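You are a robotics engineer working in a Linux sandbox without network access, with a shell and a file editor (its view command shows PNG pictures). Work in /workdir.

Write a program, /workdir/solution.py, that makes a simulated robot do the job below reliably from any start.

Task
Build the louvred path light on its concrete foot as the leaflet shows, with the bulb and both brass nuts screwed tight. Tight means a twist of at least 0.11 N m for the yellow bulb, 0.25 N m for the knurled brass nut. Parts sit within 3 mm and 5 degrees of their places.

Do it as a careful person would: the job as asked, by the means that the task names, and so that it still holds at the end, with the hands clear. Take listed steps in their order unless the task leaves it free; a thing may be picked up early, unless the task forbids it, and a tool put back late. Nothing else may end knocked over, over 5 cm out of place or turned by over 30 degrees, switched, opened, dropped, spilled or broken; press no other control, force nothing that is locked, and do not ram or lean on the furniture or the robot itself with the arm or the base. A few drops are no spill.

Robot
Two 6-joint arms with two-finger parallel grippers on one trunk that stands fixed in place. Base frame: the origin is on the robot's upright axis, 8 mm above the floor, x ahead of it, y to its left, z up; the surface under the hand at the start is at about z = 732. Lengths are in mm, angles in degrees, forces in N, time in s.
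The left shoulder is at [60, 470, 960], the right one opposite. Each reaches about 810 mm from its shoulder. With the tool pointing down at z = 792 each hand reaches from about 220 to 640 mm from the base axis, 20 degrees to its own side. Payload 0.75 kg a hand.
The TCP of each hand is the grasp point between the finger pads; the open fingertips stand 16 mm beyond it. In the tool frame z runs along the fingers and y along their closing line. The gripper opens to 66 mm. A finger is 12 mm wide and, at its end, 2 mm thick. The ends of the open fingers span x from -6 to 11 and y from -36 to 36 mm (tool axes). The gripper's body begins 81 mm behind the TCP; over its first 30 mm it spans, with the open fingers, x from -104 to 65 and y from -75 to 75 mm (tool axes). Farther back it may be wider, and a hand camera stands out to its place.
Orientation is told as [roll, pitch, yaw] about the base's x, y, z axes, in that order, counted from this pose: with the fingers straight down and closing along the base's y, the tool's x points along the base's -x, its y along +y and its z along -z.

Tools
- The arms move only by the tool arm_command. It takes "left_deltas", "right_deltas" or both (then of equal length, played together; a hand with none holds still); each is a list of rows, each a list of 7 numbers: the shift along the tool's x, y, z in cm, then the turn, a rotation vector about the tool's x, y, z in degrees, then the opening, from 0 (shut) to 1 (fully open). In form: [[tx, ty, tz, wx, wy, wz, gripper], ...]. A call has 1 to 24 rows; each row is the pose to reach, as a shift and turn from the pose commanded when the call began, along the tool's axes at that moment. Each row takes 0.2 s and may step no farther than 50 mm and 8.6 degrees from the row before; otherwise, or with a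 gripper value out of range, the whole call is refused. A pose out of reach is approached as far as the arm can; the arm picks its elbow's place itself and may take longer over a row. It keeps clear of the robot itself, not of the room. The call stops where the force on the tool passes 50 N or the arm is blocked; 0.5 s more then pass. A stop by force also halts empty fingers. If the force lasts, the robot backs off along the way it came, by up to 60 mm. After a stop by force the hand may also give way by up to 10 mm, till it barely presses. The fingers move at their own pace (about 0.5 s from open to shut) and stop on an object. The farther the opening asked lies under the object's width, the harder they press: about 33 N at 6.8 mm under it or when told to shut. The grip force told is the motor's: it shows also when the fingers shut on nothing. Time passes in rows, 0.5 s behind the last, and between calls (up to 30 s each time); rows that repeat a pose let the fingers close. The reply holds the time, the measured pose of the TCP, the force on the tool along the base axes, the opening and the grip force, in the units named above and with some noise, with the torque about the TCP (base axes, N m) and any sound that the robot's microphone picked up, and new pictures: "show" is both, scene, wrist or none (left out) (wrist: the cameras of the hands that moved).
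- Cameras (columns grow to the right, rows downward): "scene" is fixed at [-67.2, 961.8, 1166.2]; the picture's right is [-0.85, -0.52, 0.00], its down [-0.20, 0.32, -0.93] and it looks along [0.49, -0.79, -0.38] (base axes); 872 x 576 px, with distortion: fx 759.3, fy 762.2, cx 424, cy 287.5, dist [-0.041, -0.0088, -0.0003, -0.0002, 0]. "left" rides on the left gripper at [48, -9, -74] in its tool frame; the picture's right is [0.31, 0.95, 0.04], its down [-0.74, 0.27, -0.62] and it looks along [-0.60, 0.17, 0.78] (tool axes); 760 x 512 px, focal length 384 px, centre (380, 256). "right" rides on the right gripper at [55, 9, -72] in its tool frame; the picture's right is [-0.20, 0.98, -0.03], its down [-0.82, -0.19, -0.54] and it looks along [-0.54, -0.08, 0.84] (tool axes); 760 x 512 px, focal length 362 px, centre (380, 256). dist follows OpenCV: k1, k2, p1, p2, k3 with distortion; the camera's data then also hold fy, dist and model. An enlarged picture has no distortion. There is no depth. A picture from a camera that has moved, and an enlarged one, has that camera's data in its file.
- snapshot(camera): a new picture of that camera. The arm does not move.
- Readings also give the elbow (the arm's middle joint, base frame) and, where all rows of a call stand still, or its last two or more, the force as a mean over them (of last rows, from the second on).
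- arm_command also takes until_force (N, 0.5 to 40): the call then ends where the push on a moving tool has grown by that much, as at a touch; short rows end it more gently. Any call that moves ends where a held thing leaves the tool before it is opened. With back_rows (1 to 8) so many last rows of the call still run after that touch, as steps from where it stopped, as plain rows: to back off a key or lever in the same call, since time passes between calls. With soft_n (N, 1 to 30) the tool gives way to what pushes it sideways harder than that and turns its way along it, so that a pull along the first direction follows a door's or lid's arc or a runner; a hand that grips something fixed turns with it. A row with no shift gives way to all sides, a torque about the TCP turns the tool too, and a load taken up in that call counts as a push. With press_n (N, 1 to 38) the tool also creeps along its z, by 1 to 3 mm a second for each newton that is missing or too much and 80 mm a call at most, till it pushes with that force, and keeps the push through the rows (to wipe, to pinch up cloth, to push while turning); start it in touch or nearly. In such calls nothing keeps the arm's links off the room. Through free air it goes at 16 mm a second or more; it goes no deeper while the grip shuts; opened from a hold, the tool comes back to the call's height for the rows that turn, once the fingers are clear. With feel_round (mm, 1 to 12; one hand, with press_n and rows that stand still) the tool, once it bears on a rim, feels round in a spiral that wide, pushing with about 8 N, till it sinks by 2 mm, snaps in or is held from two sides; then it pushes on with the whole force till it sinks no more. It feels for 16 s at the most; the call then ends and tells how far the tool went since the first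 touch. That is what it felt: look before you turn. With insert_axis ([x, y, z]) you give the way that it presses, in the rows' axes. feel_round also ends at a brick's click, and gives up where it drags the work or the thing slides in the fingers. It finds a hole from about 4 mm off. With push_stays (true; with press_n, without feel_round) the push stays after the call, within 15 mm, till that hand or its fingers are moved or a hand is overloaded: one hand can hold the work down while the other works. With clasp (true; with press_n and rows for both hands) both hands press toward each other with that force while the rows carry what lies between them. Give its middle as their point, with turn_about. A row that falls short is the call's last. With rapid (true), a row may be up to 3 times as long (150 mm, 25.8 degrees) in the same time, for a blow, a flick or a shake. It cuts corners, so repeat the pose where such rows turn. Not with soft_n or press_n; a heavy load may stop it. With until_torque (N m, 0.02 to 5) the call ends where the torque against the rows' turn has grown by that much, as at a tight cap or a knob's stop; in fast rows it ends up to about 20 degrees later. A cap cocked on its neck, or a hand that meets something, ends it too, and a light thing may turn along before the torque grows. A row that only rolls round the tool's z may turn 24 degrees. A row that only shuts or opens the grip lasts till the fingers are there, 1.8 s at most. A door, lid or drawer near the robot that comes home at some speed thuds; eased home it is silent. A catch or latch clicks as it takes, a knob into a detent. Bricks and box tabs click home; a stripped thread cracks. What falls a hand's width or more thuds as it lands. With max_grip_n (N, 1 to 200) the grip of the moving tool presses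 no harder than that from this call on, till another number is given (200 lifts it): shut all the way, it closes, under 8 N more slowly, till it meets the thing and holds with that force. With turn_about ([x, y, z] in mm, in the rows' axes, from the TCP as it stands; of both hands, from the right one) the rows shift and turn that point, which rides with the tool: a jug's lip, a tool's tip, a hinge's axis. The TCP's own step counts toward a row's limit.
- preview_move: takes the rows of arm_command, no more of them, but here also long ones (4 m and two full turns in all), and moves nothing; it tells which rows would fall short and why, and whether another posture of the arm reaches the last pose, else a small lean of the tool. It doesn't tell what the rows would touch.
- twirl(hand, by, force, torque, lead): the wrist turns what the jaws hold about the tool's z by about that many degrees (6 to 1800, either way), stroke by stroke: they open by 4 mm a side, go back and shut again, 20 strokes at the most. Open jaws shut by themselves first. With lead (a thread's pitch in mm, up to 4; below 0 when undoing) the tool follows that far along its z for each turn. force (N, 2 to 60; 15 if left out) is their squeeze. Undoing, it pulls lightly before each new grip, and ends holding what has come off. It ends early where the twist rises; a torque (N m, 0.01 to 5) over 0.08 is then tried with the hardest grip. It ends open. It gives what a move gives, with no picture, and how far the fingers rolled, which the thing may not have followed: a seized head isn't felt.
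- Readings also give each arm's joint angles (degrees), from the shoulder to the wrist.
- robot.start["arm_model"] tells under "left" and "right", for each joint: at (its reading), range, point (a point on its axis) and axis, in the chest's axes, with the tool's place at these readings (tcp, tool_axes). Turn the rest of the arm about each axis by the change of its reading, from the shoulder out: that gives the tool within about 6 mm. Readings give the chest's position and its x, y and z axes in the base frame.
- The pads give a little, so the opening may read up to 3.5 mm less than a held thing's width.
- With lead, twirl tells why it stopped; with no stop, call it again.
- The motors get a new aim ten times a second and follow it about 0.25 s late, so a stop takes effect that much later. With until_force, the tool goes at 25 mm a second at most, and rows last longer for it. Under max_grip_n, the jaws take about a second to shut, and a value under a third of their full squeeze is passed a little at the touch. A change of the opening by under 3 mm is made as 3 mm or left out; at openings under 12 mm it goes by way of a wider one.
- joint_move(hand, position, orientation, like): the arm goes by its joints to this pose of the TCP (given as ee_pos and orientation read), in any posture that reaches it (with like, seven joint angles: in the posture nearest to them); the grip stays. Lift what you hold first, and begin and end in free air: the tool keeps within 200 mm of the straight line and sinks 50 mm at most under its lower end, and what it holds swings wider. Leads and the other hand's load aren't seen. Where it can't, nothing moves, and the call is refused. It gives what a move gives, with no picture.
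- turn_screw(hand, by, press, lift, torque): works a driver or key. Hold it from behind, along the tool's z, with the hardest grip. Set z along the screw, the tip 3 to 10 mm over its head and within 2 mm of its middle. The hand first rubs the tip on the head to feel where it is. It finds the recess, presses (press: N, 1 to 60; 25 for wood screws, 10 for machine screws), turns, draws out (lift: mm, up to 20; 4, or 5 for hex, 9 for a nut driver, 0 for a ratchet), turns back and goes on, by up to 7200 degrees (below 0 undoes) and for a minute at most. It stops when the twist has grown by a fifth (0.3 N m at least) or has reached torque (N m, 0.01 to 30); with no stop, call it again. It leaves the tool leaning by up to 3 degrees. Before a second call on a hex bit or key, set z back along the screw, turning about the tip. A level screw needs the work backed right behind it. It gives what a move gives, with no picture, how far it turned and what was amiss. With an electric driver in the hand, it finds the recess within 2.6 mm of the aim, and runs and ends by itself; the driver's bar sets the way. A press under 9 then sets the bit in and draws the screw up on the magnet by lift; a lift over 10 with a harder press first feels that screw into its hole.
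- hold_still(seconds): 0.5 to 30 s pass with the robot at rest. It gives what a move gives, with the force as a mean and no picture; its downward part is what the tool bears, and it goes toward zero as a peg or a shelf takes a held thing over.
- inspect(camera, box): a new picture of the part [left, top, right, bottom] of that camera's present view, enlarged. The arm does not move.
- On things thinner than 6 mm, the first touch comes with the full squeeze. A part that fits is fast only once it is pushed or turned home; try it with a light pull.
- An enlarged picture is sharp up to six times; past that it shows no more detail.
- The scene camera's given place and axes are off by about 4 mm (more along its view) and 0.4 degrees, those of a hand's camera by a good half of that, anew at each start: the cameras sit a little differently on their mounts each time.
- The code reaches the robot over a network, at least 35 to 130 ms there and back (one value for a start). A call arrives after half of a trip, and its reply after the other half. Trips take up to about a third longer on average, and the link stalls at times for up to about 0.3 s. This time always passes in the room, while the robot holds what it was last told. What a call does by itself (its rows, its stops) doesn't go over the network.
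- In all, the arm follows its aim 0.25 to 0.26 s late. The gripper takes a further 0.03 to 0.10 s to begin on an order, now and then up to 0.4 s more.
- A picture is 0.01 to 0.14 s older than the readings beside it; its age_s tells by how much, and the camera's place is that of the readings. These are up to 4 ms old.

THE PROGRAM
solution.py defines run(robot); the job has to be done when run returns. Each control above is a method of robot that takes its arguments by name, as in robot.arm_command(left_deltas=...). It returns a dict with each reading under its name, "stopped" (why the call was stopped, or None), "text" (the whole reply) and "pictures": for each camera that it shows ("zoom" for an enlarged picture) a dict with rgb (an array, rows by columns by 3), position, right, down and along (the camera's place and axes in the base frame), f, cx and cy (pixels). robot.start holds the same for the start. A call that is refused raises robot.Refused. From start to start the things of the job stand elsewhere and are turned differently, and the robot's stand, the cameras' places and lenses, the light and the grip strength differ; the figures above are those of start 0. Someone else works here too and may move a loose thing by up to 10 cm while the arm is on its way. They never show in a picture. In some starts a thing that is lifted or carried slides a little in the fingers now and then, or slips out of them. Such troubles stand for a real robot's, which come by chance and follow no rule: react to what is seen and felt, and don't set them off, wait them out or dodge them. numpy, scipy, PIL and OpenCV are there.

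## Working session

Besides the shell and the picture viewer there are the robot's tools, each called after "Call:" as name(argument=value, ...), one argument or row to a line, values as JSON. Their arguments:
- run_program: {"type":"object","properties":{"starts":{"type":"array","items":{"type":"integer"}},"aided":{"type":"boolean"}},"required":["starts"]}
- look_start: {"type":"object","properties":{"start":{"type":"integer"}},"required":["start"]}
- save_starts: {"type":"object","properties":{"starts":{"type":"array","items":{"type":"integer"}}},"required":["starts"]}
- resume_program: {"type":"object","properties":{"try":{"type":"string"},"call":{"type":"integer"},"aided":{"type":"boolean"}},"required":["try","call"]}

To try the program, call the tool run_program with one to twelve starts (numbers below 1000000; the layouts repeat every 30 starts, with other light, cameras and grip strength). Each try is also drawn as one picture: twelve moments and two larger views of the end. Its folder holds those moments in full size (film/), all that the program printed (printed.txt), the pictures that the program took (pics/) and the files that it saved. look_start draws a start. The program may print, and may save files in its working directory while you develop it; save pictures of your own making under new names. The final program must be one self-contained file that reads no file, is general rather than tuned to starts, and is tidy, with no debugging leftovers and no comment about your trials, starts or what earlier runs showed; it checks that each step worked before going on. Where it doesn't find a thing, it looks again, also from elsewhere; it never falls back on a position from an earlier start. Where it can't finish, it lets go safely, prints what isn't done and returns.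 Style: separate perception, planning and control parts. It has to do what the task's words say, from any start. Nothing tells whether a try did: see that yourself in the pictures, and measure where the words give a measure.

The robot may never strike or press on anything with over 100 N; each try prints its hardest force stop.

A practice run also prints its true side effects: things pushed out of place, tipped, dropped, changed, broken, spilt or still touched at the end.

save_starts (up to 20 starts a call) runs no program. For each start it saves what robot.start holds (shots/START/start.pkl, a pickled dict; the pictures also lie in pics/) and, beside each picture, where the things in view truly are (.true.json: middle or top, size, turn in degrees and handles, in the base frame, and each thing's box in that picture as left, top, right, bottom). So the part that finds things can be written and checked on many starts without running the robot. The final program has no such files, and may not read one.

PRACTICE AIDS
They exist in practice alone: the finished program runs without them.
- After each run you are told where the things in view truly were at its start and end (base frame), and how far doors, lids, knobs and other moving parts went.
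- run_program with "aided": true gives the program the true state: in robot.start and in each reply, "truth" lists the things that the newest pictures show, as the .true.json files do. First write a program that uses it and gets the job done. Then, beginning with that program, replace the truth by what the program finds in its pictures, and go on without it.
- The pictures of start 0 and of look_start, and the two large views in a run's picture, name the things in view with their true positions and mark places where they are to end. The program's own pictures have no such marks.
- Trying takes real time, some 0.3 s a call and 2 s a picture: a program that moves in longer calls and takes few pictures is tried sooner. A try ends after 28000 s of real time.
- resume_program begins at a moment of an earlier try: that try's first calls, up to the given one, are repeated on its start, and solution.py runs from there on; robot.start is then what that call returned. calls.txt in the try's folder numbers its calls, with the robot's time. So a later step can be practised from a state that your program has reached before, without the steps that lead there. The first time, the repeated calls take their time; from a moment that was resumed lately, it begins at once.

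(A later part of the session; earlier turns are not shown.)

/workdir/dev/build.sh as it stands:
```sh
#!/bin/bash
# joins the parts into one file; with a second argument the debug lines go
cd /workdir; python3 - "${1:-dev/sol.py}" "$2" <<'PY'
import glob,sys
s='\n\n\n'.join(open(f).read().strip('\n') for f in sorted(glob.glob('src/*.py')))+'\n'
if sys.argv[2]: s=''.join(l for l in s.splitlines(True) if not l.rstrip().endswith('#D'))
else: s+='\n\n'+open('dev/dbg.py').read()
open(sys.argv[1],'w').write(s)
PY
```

Call:
run_program(
  starts=[25,26,27,28,29],
)

```text
start 25: the program ran to its end; ended at 861 s after 269 calls; force stops 0; side effects: pl bulb on the floor; picture: runs/062_start25/film.png
truly, at the start (base frame, mm): concrete lamp foot middle [521.0, 172.0, 823.0], turned -88.0 degrees; tinted lamp jar middle [614.0, 236.0, 798.0], turned -26.0 degrees; white spacer tube middle [466.0, -143.0, 759.0], turned 108.0 degrees; white spacer tube middle [555.0, 276.0, 770.0], turned 164.0 degrees; green louvre ring middle [415.0, 419.0, 764.0], turned 106.0 degrees; white spacer tube middle [425.0, -22.0, 770.0], turned 4.0 degrees; white spacer tube middle [356.0, -68.0, 770.0], turned -161.0 degrees; green louvre ring middle [650.0, 483.0, 760.0], turned -68.0 degrees; white spacer tube middle [360.0, 14.0, 770.0], turned -157.0 degrees; white spacer tube middle [375.0, 155.0, 770.0], turned 97.0 degrees; black lamp hood middle [564.0, -21.0, 778.0], turned -54.0 degrees; yellow bulb middle [352.0, 234.0, 772.0], turned 96.0 degrees; knurled brass nut middle [381.0, -144.0, 752.0], turned -25.0 degrees; knurled brass nut middle [430.0, -58.0, 763.0], turned 170.0 degrees; path light board middle [486.0, 190.0, 756.0], turned -93.0 degrees
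truly, at the end (base frame, mm): concrete lamp foot middle [458.0, 251.0, 823.0], turned -89.0 degrees; tinted lamp jar middle [614.0, 236.0, 798.0], turned -26.0 degrees; white spacer tube middle [466.0, -143.0, 759.0], turned 108.0 degrees; white spacer tube middle [555.0, 276.0, 770.0], turned 164.0 degrees; green louvre ring middle [415.0, 419.0, 764.0], turned 106.0 degrees; white spacer tube middle [425.0, -22.0, 770.0], turned 4.0 degrees; white spacer tube middle [356.0, -68.0, 770.0], turned -161.0 degrees; green louvre ring middle [650.0, 483.0, 760.0], turned -68.0 degrees; white spacer tube middle [360.0, 14.0, 770.0], turned -157.0 degrees; white spacer tube middle [375.0, 155.0, 770.0], turned 97.0 degrees; black lamp hood middle [564.0, -21.0, 778.0], turned -54.0 degrees; knurled brass nut middle [381.0, -144.0, 752.0], turned -25.0 degrees; knurled brass nut middle [430.0, -58.0, 763.0], turned 170.0 degrees; path light board middle [486.0, 190.0, 756.0], turned -93.0 degrees
Stopped because no bulb is to be seen. Not done: bulb, jar, tube, tube, ring, tube, tube, ring, tube, tube, hood, nut, nut.

start 26: the program ran to its end; ended at 1589 s after 1432 calls; force stops 0; side effects: none; picture: runs/062_start26/film.png
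truly, at the start (base frame, mm): concrete lamp foot middle [481.0, 37.0, 817.0], turned -85.0 degrees; tinted lamp jar middle [585.0, 119.0, 792.0], turned -6.0 degrees; white spacer tube middle [497.0, 195.0, 763.0], turned -176.0 degrees; white spacer tube middle [584.0, 28.0, 763.0], turned 105.0 degrees; green louvre ring middle [379.0, 276.0, 757.0], turned 135.0 degrees; white spacer tube middle [299.0, -139.0, 763.0], turned -114.0 degrees; white spacer tube middle [446.0, 197.0, 763.0], turned 52.0 degrees; green louvre ring middle [581.0, 349.0, 757.0], turned -68.0 degrees; white spacer tube middle [333.0, 127.0, 763.0], turned -112.0 degrees; white spacer tube middle [284.0, -256.0, 751.0], turned 73.0 degrees; black lamp hood middle [501.0, -141.0, 771.0], turned -30.0 degrees; yellow bulb middle [311.0, 1.0, 765.0], turned -125.0 degrees; knurled brass nut middle [374.0, -50.0, 756.0], turned -18.0 degrees; knurled brass nut middle [362.0, -209.0, 756.0], turned 179.0 degrees; path light board middle [459.0, 67.0, 749.0], turned -101.0 degrees
truly, at the end (base frame, mm): concrete lamp foot middle [399.0, 107.0, 817.0], turned -89.0 degrees; white spacer tube middle [399.0, 64.0, 831.0], turned -167.0 degrees; green louvre ring middle [398.0, 107.0, 808.0], turned 92.0 degrees; white spacer tube middle [400.0, 63.0, 800.0], turned -83.0 degrees; green louvre ring middle [399.0, 106.0, 839.0], turned -89.0 degrees; white spacer tube middle [400.0, 65.0, 861.0], turned -69.0 degrees; black lamp hood middle [398.0, 108.0, 884.0], turned -89.0 degrees; knurled brass nut middle [398.0, 150.0, 885.0], turned -73.0 degrees; knurled brass nut middle [400.0, 64.0, 885.0], turned -133.0 degrees; black lamp holder middle [681.0, 562.0, 765.0], turned -135.0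 degrees
The path light is built; the bulb and both nuts are tight.

start 27: the program ran to its end; ended at 1468 s after 904 calls; force stops 0; side effects: none; picture: runs/062_start27/film.png
truly, at the start (base frame, mm): concrete lamp foot middle [450.0, 86.0, 830.0], turned -81.0 degrees; tinted lamp jar middle [564.0, 62.0, 804.0], turned 92.0 degrees; white spacer tube middle [335.0, -223.0, 775.0], turned -108.0 degrees; white spacer tube middle [315.0, -148.0, 775.0], turned -112.0 degrees; green louvre ring middle [322.0, 390.0, 766.0], turned -88.0 degrees; white spacer tube middle [457.0, -269.0, 763.0], turned -65.0 degrees; white spacer tube middle [333.0, 146.0, 775.0], turned -74.0 degrees; green louvre ring middle [556.0, 358.0, 769.0], turned 70.0 degrees; white spacer tube middle [482.0, 174.0, 775.0], turned 158.0 degrees; white spacer tube middle [335.0, -6.0, 775.0], turned -114.0 degrees; black lamp hood middle [555.0, -68.0, 783.0], turned -4.0 degrees; yellow bulb middle [353.0, 246.0, 777.0], turned -122.0 degrees; knurled brass nut middle [465.0, -229.0, 768.0], turned 15.0 degrees; knurled brass nut middle [401.0, -208.0, 768.0], turned 55.0 degrees; path light board middle [445.0, 85.0, 761.0], turned -90.0 degrees
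truly, at the end (base frame, mm): concrete lamp foot middle [396.0, 116.0, 830.0], turned -83.0 degrees; tinted lamp jar middle [403.0, 115.0, 846.0], turned 22.0 degrees; white spacer tube middle [401.0, 73.0, 843.0], turned 158.0 degrees; white spacer tube middle [391.0, 158.0, 843.0], turned -122.0 degrees; green louvre ring middle [397.0, 116.0, 821.0], turned 97.0 degrees; white spacer tube middle [558.0, 27.0, 767.0], turned -47.0 degrees; white spacer tube middle [445.0, 322.0, 775.0], turned 16.0 degrees; green louvre ring middle [408.0, 116.0, 871.0], turned 79.0 degrees; white spacer tube middle [402.0, 72.0, 812.0], turned -18.0 degrees; black lamp hood middle [555.0, -68.0, 783.0], turned -4.0 degrees; knurled brass nut middle [465.0, -228.0, 768.0], turned 15.0 degrees; knurled brass nut middle [401.0, -208.0, 768.0], turned 55.0 degrees; black lamp holder middle [606.0, 605.0, 777.0], turned -123.0 degrees; amber bulb middle [673.0, 561.0, 780.0], turned -123.0 degrees; black lamp holder middle [644.0, 662.0, 777.0], turned -123.0 degrees; four-hole block middle [656.0, 613.0, 759.0], turned -123.0 degrees
Stopped because the foot is not where it was. Not done: tube, hood, nut, nut.

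start 28: the program ran to its end; ended at 1446 s after 1390 calls; force stops 0; side effects: none; picture: runs/062_start28/film.png
truly, at the start (base frame, mm): concrete lamp foot middle [441.0, 119.0, 813.0], turned 97.0 degrees; tinted lamp jar middle [455.0, 283.0, 788.0], turned -94.0 degrees; white spacer tube middle [441.0, -189.0, 759.0], turned 83.0 degrees; white spacer tube middle [498.0, 44.0, 759.0], turned 48.0 degrees; green louvre ring middle [298.0, 440.0, 750.0], turned 21.0 degrees; white spacer tube middle [561.0, 68.0, 759.0], turned 76.0 degrees; white spacer tube middle [299.0, -9.0, 759.0], turned -152.0 degrees; green louvre ring middle [492.0, 427.0, 754.0], turned -5.0 degrees; white spacer tube middle [265.0, 82.0, 748.0], turned -153.0 degrees; white spacer tube middle [576.0, 203.0, 748.0], turned -99.0 degrees; black lamp hood middle [495.0, -49.0, 768.0], turned -113.0 degrees; yellow bulb middle [323.0, 296.0, 762.0], turned -16.0 degrees; knurled brass nut middle [276.0, -180.0, 744.0], turned 98.0 degrees; knurled brass nut middle [386.0, -163.0, 753.0], turned -99.0 degrees; path light board middle [426.0, 121.0, 746.0], turned -87.0 degrees
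truly, at the end (base frame, mm): concrete lamp foot middle [387.0, 181.0, 813.0], turned 94.0 degrees; tinted lamp jar middle [387.0, 180.0, 825.0], turned -108.0 degrees; green louvre ring middle [387.0, 180.0, 835.0], turned 94.0 degrees; green louvre ring middle [388.0, 180.0, 805.0], turned -86.0 degrees; white spacer tube middle [384.0, 222.0, 827.0], turned 142.0 degrees; black lamp hood middle [386.0, 181.0, 879.0], turned -86.0 degrees; knurled brass nut middle [391.0, 138.0, 881.0], turned 44.0 degrees; knurled brass nut middle [384.0, 223.0, 881.0], turned -165.0 degrees; black lamp holder middle [503.0, 681.0, 762.0], turned -90.0 degrees; amber bulb middle [581.0, 680.0, 765.0], turned -90.0 degrees; black lamp holder middle [503.0, 748.0, 762.0], turned -90.0 degrees; four-hole block middle [540.0, 714.0, 743.0], turned -90.0 degrees; amber bulb middle [582.0, 747.0, 765.0], turned -90.0 degrees
The path light is built; the bulb and both nuts are tight.

start 29: the program ran to its end; ended at 683 s after 225 calls; force stops 0; side effects: none; picture: runs/062_start29/film.png
truly, at the start (base frame, mm): concrete lamp foot middle [461.0, -65.0, 827.0], turned -85.0 degrees; tinted lamp jar middle [664.0, -68.0, 774.0], turned -98.0 degrees; white spacer tube middle [385.0, -286.0, 773.0], turned 76.0 degrees; white spacer tube middle [425.0, 26.0, 773.0], turned -1.0 degrees; green louvre ring middle [376.0, 188.0, 767.0], turned 13.0 degrees; white spacer tube middle [407.0, -185.0, 773.0], turned -59.0 degrees; white spacer tube middle [612.0, -125.0, 761.0], turned -75.0 degrees; green louvre ring middle [627.0, 199.0, 763.0], turned 66.0 degrees; white spacer tube middle [314.0, -250.0, 773.0], turned 147.0 degrees; white spacer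 tube middle [493.0, -202.0, 773.0], turned 99.0 degrees; black lamp hood middle [529.0, -407.0, 779.0], turned 115.0 degrees; yellow bulb middle [309.0, -142.0, 775.0], turned 87.0 degrees; knurled brass nut middle [443.0, -217.0, 766.0], turned 105.0 degrees; knurled brass nut middle [395.0, -339.0, 766.0], turned -14.0 degrees; path light board middle [453.0, -88.0, 759.0], turned -93.0 degrees; red work t-shirt middle [787.0, -425.0, 791.0], its own corners (two of the hem, then the upper outer ends) [[784.0, -331.0, 751.0], [805.0, -437.0, 749.0], [663.0, -337.0, 759.0], [850.0, -360.0, 749.0]], the middle of its top edge [749.0, -533.0, 752.0], 12% lying open
truly, at the end (base frame, mm): concrete lamp foot middle [461.0, -65.0, 827.0], turned -85.0 degrees; tinted lamp jar middle [664.0, -68.0, 774.0], turned -98.0 degrees; white spacer tube middle [385.0, -286.0, 773.0], turned 76.0 degrees; white spacer tube middle [530.0, 193.0, 773.0], turned 63.0 degrees; green louvre ring middle [376.0, 188.0, 767.0], turned 13.0 degrees; white spacer tube middle [407.0, -185.0, 773.0], turned -59.0 degrees; white spacer tube middle [612.0, -125.0, 761.0], turned -75.0 degrees; green louvre ring middle [627.0, 199.0, 763.0], turned 66.0 degrees; white spacer tube middle [314.0, -250.0, 773.0], turned 147.0 degrees; white spacer tube middle [493.0, -202.0, 773.0], turned 99.0 degrees; black lamp hood middle [529.0, -407.0, 779.0], turned 115.0 degrees; yellow bulb middle [327.0, -135.0, 775.0], turned 21.0 degrees; knurled brass nut middle [443.0, -217.0, 766.0], turned 105.0 degrees; knurled brass nut middle [395.0, -339.0, 766.0], turned -14.0 degrees; black lamp holder middle [566.0, 468.0, 775.0], turned -53.0 degrees; black lamp holder middle [606.0, 414.0, 775.0],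 turned -53.0 degrees
Stopped because the ring cannot be grasped. Not done: bulb, jar, tube, tube, ring, tube, tube, ring, tube, tube, hood, nut, nut.
```

View /workdir/runs/062_start25/film.png

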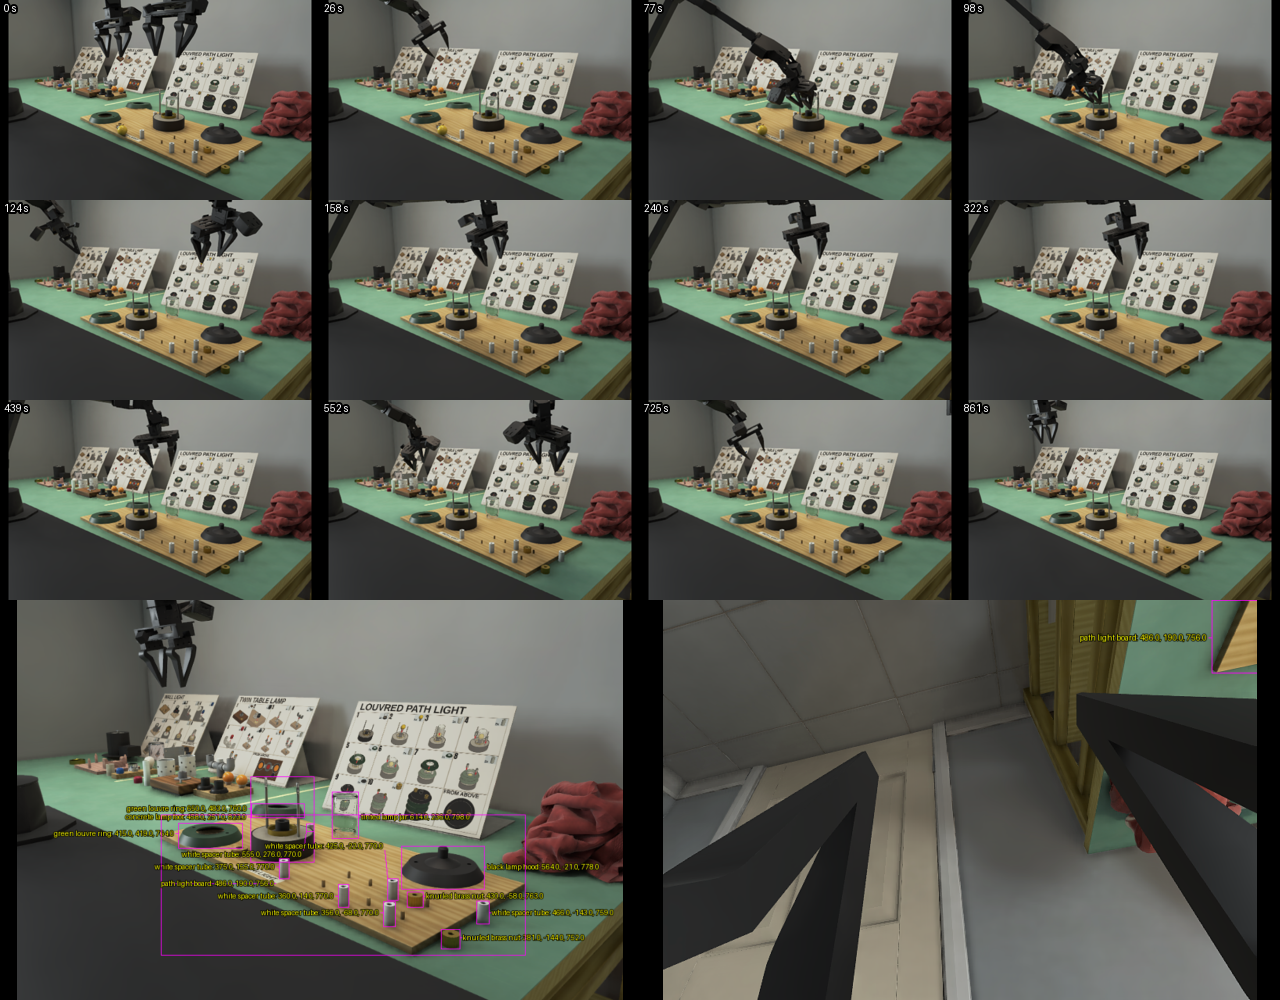

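```bash
cd /workdir; for s in 25 27 29; do echo == $s; ls runs/062_start$s/pics | grep png | sed 's/.png//' | sort -n | awk -F_ '{if($2=="zoom") printf "%d ", $1; else if($2=="left" && $1!=last+1) printf "[S%d] ", $1; if($2=="left") last=$1}'; echo; done; sed -n 176,368p src/d_finding.py
```

```text
== 25
[S0] [S3] [S6] [S10] [S14] [S18] [S22] 28 56 58 61 64 66 [S72] [S77] [S82] [S87] [S91] 95 97 [S102] [S107] [S114] [S120] 124 126 [S131] [S140] [S148] 152 154 [S158] [S161] [S172] 179 181 [S185] [S191] 206 208 [S212] [S220] 232 234 [S238] [S248] 258 260 [S264] [S276] 284 286 [S290] [S304] 309 312 
== 27
[S0] [S3] [S5] [S9] [S13] [S17] [S21] [S24] 28 51 53 56 58 69 73 76 86 95 97 111 113 126 128 141 144 157 159 171 173 189 191 207 210 221 223 235 237 249 251 264 266 278 280 292 295 311 314 315 317 326 329 336 348 351 363 365 368 370 374 392 394 405 407 410 412 416 434 436 438 440 449 [S457] [S467] 477 479 481 490 494 497 502 507 509 519 523 525 527 531 547 550 560 562 573 576 586 588 590 592 596 611 613 616 618 628 631 634 639 644 648 658 660 671 674 687 689 691 693 697 710 712 722 724 726 728 732 745 758 760 762 [S766] [S774] 785 787 [S792] 811 813 [S817] [S831] 836 838 [S842] [S847] 861 863 [S868] 886 888 [S893] 911 913 [S918] 936 938 [S943] 961 963 
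== 29
[S0] [S3] [S5] [S9] [S13] [S17] [S21] [S24] 28 39 41 55 [S61] [S66] [S71] [S76] [S80] [S86] [S89] [S95] [S102] [S110] [S114] [S122] [S134] [S140] [S150] [S157] [S164] [S174] [S180] [S191] [S202] [S212] [S224] [S236] [S246] [S260] 

def stances(shape, scale, tilts, step):
    """Poses of a part that rests at these tilts, turned all round, from the ground below its middle."""
    middle = GLOBE_HEIGHT if shape is BULB else shape.height / 2
    poses = []
    for tilt in tilts:
        tipped = turn("y", tilt) @ shift(-UP * scale * middle)
        tipped = raised(tipped, -apply(tipped, scale * shape.skin)[:, 2].min())
        poses.extend(turn("z", np.arange(0, 360, step) if tilt % 180 else [0]) @ tipped)
    return poses


def template(shape):
    """Points at which a part shows its cue, and points around it at which it does not."""
    if shape is JAR:
        rims = shape.corners[shape.corners[:, 12] > 0, :3][::2]
        return rims, rims * [1.2, 1.2, 1]
    reach = 4 + shape.radius / 4
    points = np.random.default_rng(0).uniform([-shape.radius - reach] * 2 + [-reach],
                                              [shape.radius + reach] * 2 + [shape.height + reach], (9000, 3))
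    distance = shape.distance(points)
    return points[(distance < 0) & (distance > -5)][:100], points[(distance > 3) & (distance < reach + 2)][:200]


def likely_places(views, bench, shape, known, count):
    """Places on the bench above which the part's colour or rims show best, standing or lying."""
    chart, scale, (on, off) = Chart(2), bench.scale, template(shape)
    pitch = 2 if shape is JAR else 4
    heights = np.arange(bench.table, bench.top + scale * min(shape.height, JAR.height) + 8, pitch)
    volume = np.pad(cue_volume(views, CUES[shape], chart, heights, known), ((0, 0), (50, 50), (50, 50)), "edge")
    floor = chart.points(bench.ground(chart.points(0)))
    within = (bench.inset(floor) > -190) & ((floor - bench.leaflet[:3, 3]) @ bench.leaflet[:3, 2] > 0)

    def mean_cue(points, ground):
        points = points[(points[:, 2] > -1) & (points[:, 2] + ground < heights[-1])]
        cells = np.rint((points + UP * (ground - bench.table)) / [2, 2, pitch]).astype(int) + [50, 50, 0]
        return sum(volume[k, i:i + chart.shape[0], j:j + chart.shape[1]] for i, j, k in cells) / len(cells)

    def score(pose):
        layers = [mean_cue(apply(pose, scale * on), ground) - mean_cue(apply(pose, scale * off), ground)
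                  for ground in (bench.top, bench.table)]
        return np.where(floor[..., 2] == bench.top, *layers) * within

    places = []
    for tilt in (0,) if shape.has_twins else (0, 90):
        scores = np.max([score(pose) for pose in stances(shape, scale, [tilt], 8 if shape is JAR else 45)], 0)
        found = floor[tuple(peaks(scores, int(shape.radius) + 5, count).T)]
        places += [place for place in found if all(norm(place - other) > 7 for other in places)]
    return places


def nearest_views(views, part, count=8):
    seeing = [view for view in views if view.shows(view.project(part.skin[::10])).mean() > 0.6]
    return sorted(seeing, key=lambda view: norm(view.eye - part.centre))[:count]


def redness(bulb, views):
    """How much redder than yellow a bulb is: there are amber ones about."""
    logs = [np.subtract(*log_colours(view)[:2])[tuple(np.rint(pixel[::-1]).astype(int))] for view in views
            if view.shows(pixel := view.project(bulb.point(GLOBE_HEIGHT)))]
    return max(np.median(logs or 0) - 0.22, 0)


def judged(part, views, others, spread):
    """How well the views bear out a part once it is fitted to them, and the fitted part."""
    part = fit_outline(find_neck(part, views, others) if part.shape is BULB else part, views,
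                       (3, 3, 2, 1.4, 1, 1)[2 * (part.shape.radius < 15):], others, spread)
    in_sight = np.mean([visible_share(part, view, others) for view in views] or 0)
    doubt = 2 * redness(part, views[:5]) if part.shape is BULB else 0
    return agreement(part, views, others) * min(in_sight / 0.7, 1) - doubt, part


def fit_near(place, shape, views, scene, growth):
    """The part that fits best near a place, however it rests there, as judged."""
    bench = scene.bench
    upright = Part(shape, make_pose(bench.board[:3, :3], place), bench.scale)
    views, others = nearest_views(views, upright), scene.screens(upright)
    grounds = np.unique(bench.ground(place + (upright.size + 8) * circle(8))) - place[2]
    if shape.has_twins:
        tilts = (0, 5.5, 9.5) + (ODD_TILTS[shape] if scene.mounted else ())
        poses, search = stances(shape, bench.scale, tilts, 45), (36, 3)
    else:
        tilts = (0, 90, 72) if shape is BULB else (0, 90, 180) if len(grounds) == 1 else (0, 90, 180, 30, 60)
        poses, search = stances(shape, bench.scale, tilts, 8 if shape is JAR else 16), (9, 1.5)
    part = best_shift([upright.at(raised(upright.pose, ground) @ pose) for ground in grounds for pose in poses],
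                      views[:5], *search, others)
    return judged(part, views, others, (5, 5, 2, 8, 8, 10, growth))


def fits_on_bench(views, scene, shape, growth=1e-5):
    return [fit_near(place, shape, views, scene, growth)
            for place in likely_places(views, scene.bench, shape, scene.parts, 2 * KIT[shape] + 6)]


def fits_at_lamp(views, scene, shape):
    """Judged fits of a part that has fallen on the lamp or against it, in any pose."""
    foot, views = scene.foot, nearest_views(views, scene.foot, 10)
    model = Part(shape, shift(-UP * foot.scale * shape.height / 2), foot.scale)
    step, reach = 2.2 + shape.radius / 22, 60 + shape.radius
    across = np.arange(-reach, reach, step)
    spots = apply(foot.pose, lattice(across, across, np.arange(5, ROD_TOP + 25, step)))
    gaps = np.min([part.distance(spots) for part in (foot, *scene.mounted)], 0)
    spots = spots[(gaps < min(model.size, 45)) & (gaps > (shape.radius / 2 if shape.radius < 20 else -np.inf))]
    axes = sphere(int(40 + 3 * model.size))
    found = []
    for axis in axes[np.abs(axes[:, 2]) > 0.4 if shape.has_twins else (axes[:, 2] > -0.1) | (shape in (BULB, JAR))]:
        trial = model.at(pose_along(axis, foot.centre) @ model.pose)
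        scores = scan(trial, views[:6], shift(spots - foot.centre), step)
        found += [(scores[i], trial.at(shift(spots[i] - foot.centre) @ trial.pose)) for i in np.argsort(-scores)[:4]]
    trials = []
    for _, trial in sorted(found, key=lambda option: -option[0]):
        if len(trials) < 16 and is_apart(trial, scene.parts, 2 * step) and all(
                norm(trial.centre - other.centre) > 2 * step for other in trials):
            trials.append(trial)
    return [judged(fit_outline(trial, views, (1.5 * step, step, step), scene.screens(trial)), views,
                   scene.screens(trial), (5, 5, 5, 10, 10, 10, 1e-5)) for trial in trials]


def is_apart(part, others, overlap=3.0):
    """Whether a part neither reaches into one of the others nor shares much of its surface."""
    gaps = [other.distance(part.skin) for other in others]
    return (all(gap.min() > -overlap and (gap < 1).mean() < 0.4 for gap in gaps)
            and all(norm(other.centre - part.centre) > 9 for other in others))


def add_parts(views, scene, fits, least=FAIR_AGREEMENT):
    """Adds the best of some fits to the scene, as far as parts of their shape are missing."""
    DBG['found'] = fits  #D
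    say('found', *[f'{p.shape.name}{p.centre.round()}{p.axis[2]:.1f}:{a:.2f}' for a, p in sorted(fits, key=lambda f: -f[0])[:scene.missing(fits[0][1].shape) + 1]]) if fits else 0  #D
    for backing, part in sorted(fits, key=lambda option: -option[0]):
        if backing > least and scene.missing(part.shape) and is_apart(part, scene.parts):
            scene.parts.append(find_spin(part, nearest_views(views, part), scene.screens(part))
                               if part.shape.has_twins else part)


def find_lamp(views, scene, reach):
    """Moves the foot and all on it to where the views show them, within the reach; False if they do not."""
    start, spread = scene.foot.pose, (*ON_BOARD, 1e-5)
    for part, seat in scene.mounted.items():
        part.pose = seat.pose(scene.foot, scene.height_of(part))

    def move_to(seen):
        scene.move_lamp(seen.pose @ inverse(scene.foot.pose))
        return scene.lamp()

    lamp, others = scene.lamp()
    lamp, others = move_to(best_shift([lamp], views, reach, 2.5, others if reach < 40 else ()))
    lamp, others = move_to(fit_outline(lamp, views, (3, 2, 1), others, spread))
    if support(lamp, views, others, telltales_only=True) < 0.45:
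        lamp, others = move_to(find_spin(lamp, views, others))
    move_to(fit_outline(lamp, views, (2, 1, 0.6, 0.6), others, spread))
    lamp, others = scene.lamp()
    say('  foot', (lamp.pose - start)[:3, 3], rotation_vector(lamp.pose @ inverse(start)), support(lamp, views, others), agreement(lamp, views, others), support(lamp, views, others, telltales_only=True), *[snap(v, [lamp, *others]) for v in views[:2]])  #D
    if agreement(lamp, views, others) > LAMP_AGREEMENT:
        return True
    scene.move_lamp(start @ inverse(lamp.pose))
    return False


def seen_again(part, views, scene):
    """How well the views bear out a part at its place, and the fitted part."""
    near, others = nearest_views(views, part), scene.screens(part)
    seen = fit_outline(part, near, (2, 1.4, 1), others, (2, 2, 1, 3, 3, 5, 1e-5))
    return agreement(seen, near, others), seen


def look_along_guide(views, scene, seat):
    """Counts a part as mounted that has dropped onto the guide of this seat."""
    trials = [Part(seat.shape, seat.pose(scene.foot, height), scene.bench.scale)
              for height in np.arange(seat.height, seat.entry + 1, 3)]
    backing, fallen = max((seen_again(trial, views, scene) for trial in trials), key=lambda option: option[0])
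    say('   on guide', backing)  #D
    if backing > FAIR_AGREEMENT:
        scene.parts = [part for part in scene.parts
                       if part.shape is not seat.shape or norm(part.centre - fallen.centre) > 9] + [fallen]
        scene.mounted[fallen] = seat


def take_stock(views, scene, seat=None):
    """Drops the parts that are no longer where they were, and looks for all that are missing, also at this seat."""
    for part in scene.loose() + [part for part in scene.parts if part.shape is FOOT and not scene.mounted]:
        if seen_again(part, views, scene)[0] < FAIR_AGREEMENT:
            say('   gone', part.shape.name, part.centre, seen_again(part, views, scene)[0])  #D
            scene.parts.remove(part)
    lamp_found = scene.mounted and find_lamp(nearest_views(views, scene.foot, 4), scene, 110)
    if lamp_found and seat not in scene.mounted.values():
        look_along_guide(views, scene, seat)
    fits = {}
    for shape in filter(scene.missing, KIT):
        fits[shape] = fits_on_bench(views, scene, shape)
        add_parts(views, scene, fits[shape], GOOD_AGREEMENT)
    for shape in filter(scene.missing, KIT):
        add_parts(views, scene, fits[shape] + ([] if scene.missing(FOOT) else fits_at_lamp(views, scene, shape)))
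```

```bash
cd /workdir && cat dev/dbg.py dev/use; python3 - <<'E'
import cv2,numpy as np
d='runs/062_start25/'
ims=[cv2.imread(d+'film/'+f)[170:450,200:620] for f in ('01_26s.png','02_77s.png','03_98s.png')]+[cv2.imread(d+f'pics/{n:03d}_zoom.png') for n in (28,56,58,61,64,66)]
ims=[cv2.resize(i,(480,320)) for i in ims]
cv2.imwrite('dev/m.png',np.vstack([np.hstack(ims[i:i+3]) for i in (0,3,6)]))
E
```

```text
np.set_printoptions(precision=1, suppress=True, linewidth=200)
DBG = dict(calls=0, snaps=0)
def say(*x):
    f = lambda v: '%.2f' % v if isinstance(v, (float, np.floating)) else '(' + ' '.join('%.1f' % a for a in np.ravel(v)) + ')' if isinstance(v, np.ndarray) else str(v)
    print(DBG['calls'], *map(f, x), file=open('log.txt', 'a'))
def state(a):
    h, r = a.hand, a.reply
    return 'w %s %s F%s T%s %s' % (a.width, r[h + '_finger_force'], r[h + '_contact_force'], r[h + '_wrist_torque'], [l[:90] for l in r['text'].split('\n') if not l.startswith(('left','right','chest','clock'))] or '')
def snap(v, parts, size=320):
    import os; os.makedirs('snaps', exist_ok=True); DBG['snaps'] += 1
    p = parts[0]; c = v.project(p.centre); l = apply(inverse(v.pose), p.centre); r = min(1.15 * v.focal * (p.size + 6) * norm(l) / l[2] ** 2, 0.55 * v.rgb.shape[1]); k = size / 2 / r
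    A = np.array([[k, 0, size / 2 - k * c[0]], [0, k, size / 2 - k * c[1]]]); im = cv2.warpAffine((255 * (v.rgb / 255.) ** 0.7).astype(np.uint8), A, (size, size), flags=cv2.INTER_CUBIC)
    for q in parts:
        for u in (v.project(visible_contour(q, v, [o for o in parts if o is not q and o.shape is not JAR])[0]) * k + A[:, 2]).round().astype(int):
            if 0 <= u[0] < size and 0 <= u[1] < size: im[u[1], u[0] - 1:u[0] + 1] = (255, 0, 0)
    cv2.putText(im, str(DBG['snaps']), (3, 18), 0, .6, (0, 255, 255), 2); cv2.imwrite('snaps/%d.png' % DBG['snaps'], im[..., ::-1])
    return '#%d' % DBG['snaps']
import pickle, glob, sys, types
class Counted:
    def __init__(s, r): s.r = r
    def __getattr__(s, n):
        f = getattr(s.r, n)
        if n in ('start', 'Refused'): return f
        def g(**k):
            r = f(**k); DBG['calls'] += 1; return r
        return g
def dump_survey():
    import os
    pickle.dump(({}, DBG.pop('log')), open('log.pkl' if not os.path.exists('log.pkl') else 'log%d.pkl' % DBG['calls'], 'wb'))
def mark(job, name=None):
    class P(pickle.Pickler):
        def persistent_id(s, o): return o.name if isinstance(o, Shape) else 'robot' if isinstance(o, Counted) else None
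    P(open('state%d.pkl' % DBG['calls'], 'wb')).dump(job); say('MARK', name) if name else say('MARK', job.to_do[0].shape.name, 't', job.worker.reply['clock'])
def load_state(run, call, robot=None):
    SH = {s.name: s for s in (FOOT, JAR, RING, HOOD, TUBE, NUT, BULB, PEG, HOLDER)}
    class U(pickle.Unpickler):
        def persistent_load(s, n): return SH.get(n, robot)
    return U(open(glob.glob(f'/workdir/runs/{run}*/state{call}.pkl')[0], 'rb')).load()
RESUME = None
def resumed(robot):
    DBG['calls'] = RESUME[-1]; job = load_state(*RESUME[:2], robot)
    for a in job.arms.values(): a.press = np.zeros(3)
    if len(RESUME) > 2:
        for a in job.arms.values(): a.take(robot.start); a.settle(forward(a.hand, a.readings), a.readings, False); a.opening = a.width
        job.stale = True
    job.to_do = job.to_do[:DBG.get('steps')]
    return job
def truth(arm, names=('foot', 'nut')):
    if not DBG.get('truth'): return ''
    names = DBG['truth']; r = arm.robot.snapshot(camera='scene')
    return ' '.join('%s%s/%s/%s' % (t['name'].split()[-1], t['centre'], t['yaw'], t.get('tilt')) for t in r.get('truth') or [] if 'size' in t and t['name'].split()[-1] in names and t['centre'][2] > 790).replace('.0', '')
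Job.surveys = 0
Bench.clutter = np.zeros((0, 3))
#!/bin/bash
# builds, and points solution.py at the debug build; optional: run and call to resume
cd /workdir; dev/build.sh; python3 -c "import sys; sys.path.insert(0,'dev'); import sol" || exit
{ echo "import sys; sys.path.insert(0,'/workdir/dev')"; echo "import sol"; [ -n "$1" ] && echo "sol.RESUME=('$1',$2)"; echo "def run(robot): sol.run(robot)"; } > solution.py
```

View /workdir/dev/m.png

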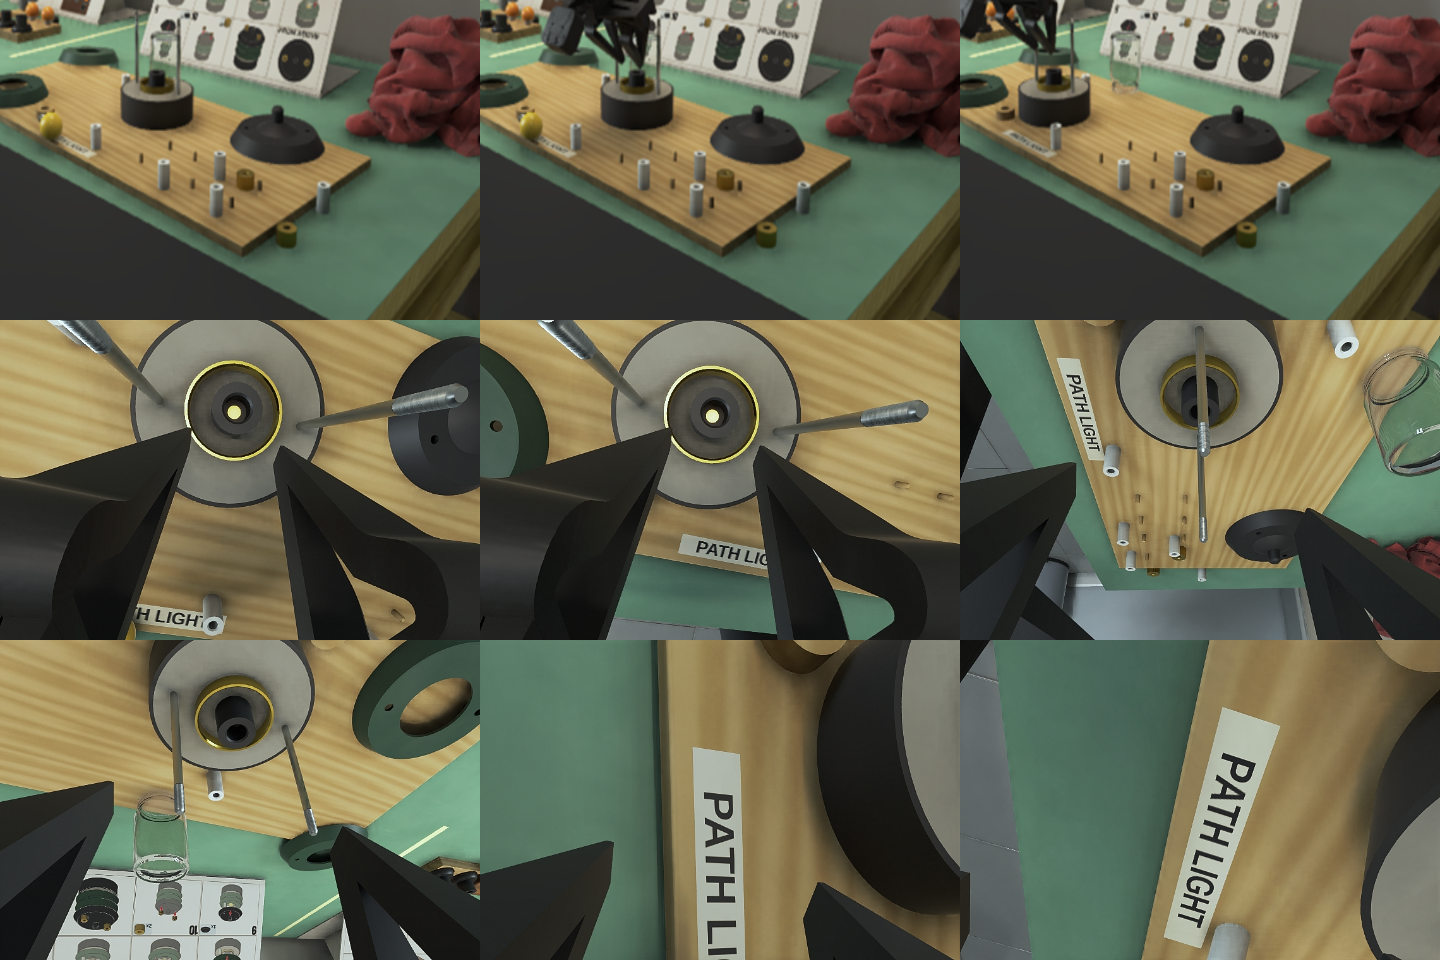

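```bash
cd /workdir && cat runs/062_start25/pics/004_left.json | head -c 700; echo; cat runs/062_start25/pics/028_zoom.json | head -c 700; echo; cat dev/data.py | head -60
```

```text
{"position": [466.5, 367.8, 1048.7], "right": [-0.9535, -0.0371, -0.2988], "down": [-0.1044, 0.9716, 0.2125], "along": [0.2824, 0.2338, -0.9304], "f": 392.2, "cx": 380.0, "cy": 256.0, "age_s": 0.091}
{"position": [512.0, 188.6, 940.6], "right": [0.2129, -0.9753, 0.0585], "down": [-0.9684, -0.2027, 0.1456], "along": [-0.1301, -0.0877, -0.9876], "f": 392.2, "cx": 380.0, "cy": 256.0, "age_s": 0.095}
import pickle, json, glob, time, os, sys
import sol
from sol import *
np.set_printoptions(precision=2,suppress=True,linewidth=170)
def load(run):
    st,log=pickle.load(open(f'/workdir/runs/{run}/log.pkl','rb'))
    models={}
    for h in HANDS:
        B=np.mean([inverse(forward(h,read_joints(e['r'],h)))@told_camera(e['pic']) for e in log if e['h']==h],0); B[:3,:3]=nearest_rotation(B[:3,:3])
        models[h]=ArmModel(h,B)
    views=[View(e['pic'],models[e['h']],e['r'][e['h']+'_width']) for e in log]
    T={}
    for r in [st]+[e['r'] for e in log]:
        for t in r.get('truth',[]):
            if 'size' in t: T[(t['name'],tuple(t['centre']))]=t
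    return models,views,list(T.values()),st
def loadcal(run):
    models,views,T,st=load(run)
    E,P=pickle.load(open(f'/workdir/runs/{run}/cal.pkl','rb'))
    for h in HANDS: models[h].errors=E[h]
    for v in views: v.refresh(); v.mask_fingers()
    return models,views,T,P
def save(name,im): cv2.imwrite('/workdir/dev/'+name,np.clip(im,0,255).astype(np.uint8)[...,::-1] if im.ndim==3 else np.clip(im,0,255).astype(np.uint8))
def grid(ims,cols,sc=1):
    ims=[cv2.resize(i,None,fx=sc,fy=sc,interpolation=cv2.INTER_AREA) for i in ims]
    while len(ims)%cols: ims.append(ims[0]*0)
    return np.vstack([np.hstack(ims[i:i+cols]) for i in range(0,len(ims),cols)])

def draw(v,parts,others=(),crop=None,size=380,gamma=0.75,dots=True):
    """crop round the first part, contour in red"""
    p=crop or parts[0]; c=v.project(p.centre); l=apply(inverse(v.pose),p.centre); r=1.1*v.focal*p.size*norm(l)/l[2]**2; k=size/2/r
    A=np.array([[k,0,size/2-k*c[0]],[0,k,size/2-k*c[1]]]); im=cv2.warpAffine((255*(v.rgb/255.)**gamma).astype(np.uint8),A,(size,size),flags=cv2.INTER_CUBIC)
    for q in parts if dots else ():
        for u in v.project(visible_contour(q,v,[o for o in others if o is not q])[0])*k+A[:,2]:
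            u=u.round().astype(int)
            if 0<=u[0]<size and 0<=u[1]<size: im[u[1],u[0]]=(255,0,0); im[u[1],u[0]-1]=(255,0,0)
    return im
def orbit():
    V=pickle.load(open('/workdir/runs/009_start0/views.pkl','rb')); out=[]
    for v,f in zip(V,sorted(glob.glob('/workdir/runs/009_start0/pics/*zoom.json'))):
        j=json.load(open(f)); j['rgb']=v[3].rgb; out.append((v[0],View(j,v[3].model,66)))
    return out
def loadparts(run):
    S={s.name:s for s in (FOOT,JAR,RING,HOOD,TUBE,NUT,BULB)}
    return [Part(S[n],p,s) for n,p,s in pickle.load(open(f'/workdir/runs/{run}/parts.pkl','rb'))]
RUNS=['008_start0']+[f'007_start{s}' for s in (2,3,4,6,7,12,13,15,19)]
def light(run):
    E,P=pickle.load(open(f'/workdir/runs/{run}/cal.pkl','rb')); bench,br=pickle.load(open(f'/workdir/runs/{run}/bench.pkl','rb'))
    M={h:ArmModel(h,br[h]) for h in HANDS}
    for h in HANDS: M[h].errors=E[h]
    return M,bench,loadparts(run)
def surveyed(run,call,log):
    """a try's state with the views of one of its surveys"""
    job=load_state(run,call); _,L=pickle.load(open(glob.glob(f'/workdir/runs/{run}*/log{log}.pkl')[0],'rb'))
    return job,[View(e['pic'],job.models[e['h']],e['r'][e['h']+'_width']) for e in L]
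def zoomview(run,call,job,hand='left',width=66):
    import re
    d=glob.glob(f'/workdir/runs/{run}*')[0]
    fs=sorted(glob.glob(d+'/pics/*zoom.png'),key=lambda f:int(re.findall(r'(\d+)_zoom',f)[0]))
    f=dict(zip([int(l.split()[0]) for l in open(d+'/calls.txt') if 'inspect' in l],fs))[call]
```

```bash
cd /workdir && sed -n 20,52p runs/062_start25/calls.txt | awk '{printf "%s:%s%s ", $1,$2,($4=="inspect"?"i":"")}'; cat > solution.py <<'E'
def run(robot):
    print(robot.start['left_ee_pos'],robot.start['left_orientation'],[l[:100] for l in robot.start['text'].split('\n') if not l.startswith(('left','right','chest','truth'))])
    for i in range(6):
        r=robot.snapshot(camera='scene')
        print(r.get('clock'),[(t['name'].split()[-1],t['centre'],t['yaw']) for t in r.get('truth') or [] if t['name'] in ('yellow bulb','concrete lamp foot')])
        robot.hold_still(seconds=0.5)
E
```

```text
20:75.8 21:75.9i 22:77.2 23:78.2 24:79.0 25:79.8 26:80.7 27:81.7 28:82.7 29:83.7 30:84.7 31:85.8 32:86.8 33:87.8 34:88.8 35:89.9 36:90.9 37:91.9 38:92.9 39:93.9 40:95.0 41:95.8 42:96.8 43:98.4 44:98.5i 45:103.5 46:103.6i 47:106.4 48:106.5i 49:110.1 50:110.2i 51:113.8 52:114.0i 
```

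Call:
resume_program(
  try="062_start25",
  call=38,
  aided=true,
)

```text
start 25: the program ran to its end; ended at 100 s after 12 calls; force stops 0; side effects: pl bulb on the floor; pl foot is still touched; picture: runs/063_start25/film.png
truly, at the start (base frame, mm): concrete lamp foot middle [521.0, 172.0, 823.0], turned -88.0 degrees; tinted lamp jar middle [614.0, 236.0, 798.0], turned -26.0 degrees; white spacer tube middle [466.0, -143.0, 759.0], turned 108.0 degrees; white spacer tube middle [555.0, 276.0, 770.0], turned 164.0 degrees; green louvre ring middle [415.0, 419.0, 764.0], turned 106.0 degrees; white spacer tube middle [425.0, -22.0, 770.0], turned 4.0 degrees; white spacer tube middle [356.0, -68.0, 770.0], turned -161.0 degrees; green louvre ring middle [650.0, 483.0, 760.0], turned -68.0 degrees; white spacer tube middle [360.0, 14.0, 770.0], turned -157.0 degrees; white spacer tube middle [375.0, 155.0, 770.0], turned 97.0 degrees; black lamp hood middle [564.0, -21.0, 778.0], turned -54.0 degrees; yellow bulb middle [352.0, 234.0, 772.0], turned 96.0 degrees; knurled brass nut middle [381.0, -144.0, 752.0], turned -25.0 degrees; knurled brass nut middle [430.0, -58.0, 763.0], turned 170.0 degrees; path light board middle [486.0, 190.0, 756.0], turned -93.0 degrees
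truly, at the end (base frame, mm): concrete lamp foot middle [458.0, 251.0, 823.0], turned -89.0 degrees; tinted lamp jar middle [614.0, 236.0, 798.0], turned -26.0 degrees; white spacer tube middle [466.0, -143.0, 759.0], turned 108.0 degrees; white spacer tube middle [555.0, 276.0, 770.0], turned 164.0 degrees; green louvre ring middle [415.0, 419.0, 764.0], turned 106.0 degrees; white spacer tube middle [425.0, -22.0, 770.0], turned 4.0 degrees; white spacer tube middle [356.0, -68.0, 770.0], turned -161.0 degrees; green louvre ring middle [650.0, 483.0, 760.0], turned -68.0 degrees; white spacer tube middle [360.0, 14.0, 770.0], turned -157.0 degrees; white spacer tube middle [375.0, 155.0, 770.0], turned 97.0 degrees; black lamp hood middle [564.0, -21.0, 778.0], turned -54.0 degrees; yellow bulb middle [503.0, 584.0, 18.0], turned 180.0 degrees; knurled brass nut middle [381.0, -144.0, 752.0], turned -25.0 degrees; knurled brass nut middle [430.0, -58.0, 763.0], turned 170.0 degrees; path light board middle [486.0, 190.0, 756.0], turned -93.0 degrees; path light leaflet middle [878.0, 246.0, 877.0], turned -87.0 degrees
[463.3, 263.4, 815.1] [-5.5, 29.4, 178.9] ['clock: 92.9']
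None [('foot', [458.0, 251.0, 823.0], -89.0), ('bulb', [503.0, 584.0, 18.0], 180.0)]
None [('foot', [458.0, 251.0, 823.0], -89.0), ('bulb', [503.0, 584.0, 18.0], 180.0)]
None [('foot', [458.0, 251.0, 823.0], -89.0), ('bulb', [503.0, 584.0, 18.0], 180.0)]
None [('foot', [458.0, 251.0, 823.0], -89.0), ('bulb', [503.0, 584.0, 18.0], 180.0)]
None [('foot', [458.0, 251.0, 823.0], -89.0), ('bulb', [503.0, 584.0, 18.0], 180.0)]
None [('foot', [458.0, 251.0, 823.0], -89.0), ('bulb', [503.0, 584.0, 18.0], 180.0)]
```

Call:
resume_program(
  try="062_start25",
  call=22,
  aided=true,
)

```text
start 25: the program ran to its end; ended at 85 s after 12 calls; force stops 0; side effects: none; picture: runs/064_start25/film.png
truly, at the start (base frame, mm): concrete lamp foot middle [521.0, 172.0, 823.0], turned -88.0 degrees; tinted lamp jar middle [614.0, 236.0, 798.0], turned -26.0 degrees; white spacer tube middle [466.0, -143.0, 759.0], turned 108.0 degrees; white spacer tube middle [555.0, 276.0, 770.0], turned 164.0 degrees; green louvre ring middle [415.0, 419.0, 764.0], turned 106.0 degrees; white spacer tube middle [425.0, -22.0, 770.0], turned 4.0 degrees; white spacer tube middle [356.0, -68.0, 770.0], turned -161.0 degrees; green louvre ring middle [650.0, 483.0, 760.0], turned -68.0 degrees; white spacer tube middle [360.0, 14.0, 770.0], turned -157.0 degrees; white spacer tube middle [375.0, 155.0, 770.0], turned 97.0 degrees; black lamp hood middle [564.0, -21.0, 778.0], turned -54.0 degrees; yellow bulb middle [352.0, 234.0, 772.0], turned 96.0 degrees; knurled brass nut middle [381.0, -144.0, 752.0], turned -25.0 degrees; knurled brass nut middle [430.0, -58.0, 763.0], turned 170.0 degrees; path light board middle [486.0, 190.0, 756.0], turned -93.0 degrees
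truly, at the end (base frame, mm): concrete lamp foot middle [521.0, 172.0, 823.0], turned -88.0 degrees; tinted lamp jar middle [614.0, 236.0, 798.0], turned -26.0 degrees; white spacer tube middle [466.0, -143.0, 759.0], turned 108.0 degrees; white spacer tube middle [555.0, 276.0, 770.0], turned 164.0 degrees; green louvre ring middle [415.0, 419.0, 764.0], turned 106.0 degrees; white spacer tube middle [425.0, -22.0, 770.0], turned 4.0 degrees; white spacer tube middle [356.0, -68.0, 770.0], turned -161.0 degrees; green louvre ring middle [650.0, 483.0, 760.0], turned -68.0 degrees; white spacer tube middle [360.0, 14.0, 770.0], turned -157.0 degrees; white spacer tube middle [375.0, 155.0, 770.0], turned 97.0 degrees; black lamp hood middle [564.0, -21.0, 778.0], turned -54.0 degrees; yellow bulb middle [352.0, 234.0, 772.0], turned 96.0 degrees; knurled brass nut middle [381.0, -144.0, 752.0], turned -25.0 degrees; knurled brass nut middle [430.0, -58.0, 763.0], turned 170.0 degrees; path light board middle [486.0, 190.0, 756.0], turned -93.0 degrees; path light leaflet middle [878.0, 246.0, 877.0], turned -87.0 degrees
[507.3, 183.2, 837.0] [-5.6, 28.7, 180.0] ['clock: 77.2']
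None [('foot', [521.0, 172.0, 823.0], -88.0), ('bulb', [352.0, 234.0, 772.0], 96.0)]
None [('foot', [521.0, 172.0, 823.0], -88.0), ('bulb', [352.0, 234.0, 772.0], 96.0)]
None [('foot', [521.0, 172.0, 823.0], -88.0), ('bulb', [352.0, 234.0, 772.0], 96.0)]
None [('foot', [521.0, 172.0, 823.0], -88.0), ('bulb', [352.0, 234.0, 772.0], 96.0)]
None [('foot', [521.0, 172.0, 823.0], -88.0), ('bulb', [352.0, 234.0, 772.0], 96.0)]
None [('foot', [521.0, 172.0, 823.0], -88.0), ('bulb', [352.0, 234.0, 772.0], 96.0)]
```

```bash
cd /workdir && dev/build.sh && cat > solution.py <<'E'
import sys; sys.path.insert(0,'/workdir/dev')
import sol, numpy as np
class Stop(BaseException): pass
class W:
    def __init__(s,r): s.r=r; s.n=0
    def __getattr__(s,n):
        f=getattr(s.r,n)
        if n in ('start','Refused'): return f
        def g(**k):
            if s.n>=38: raise Stop
            r=f(**k); s.n+=1
            if s.n>22 and 'left_ee_pos' in r:
                q=s.r.snapshot(camera='scene')
                print(s.n,r['clock'],r['left_ee_pos'],[t['centre'] for t in q.get('truth') or [] if t['name'] in ('yellow bulb','concrete lamp foot')],[l[:60] for l in r['text'].split('\n') if not l.startswith(('left','right','chest','truth','clock'))],file=open('trace.txt','a'))
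            return r
        return g
def run(robot):
    try: sol.run(W(robot))
    except Stop: pass
E
```

```text
(no output)
```

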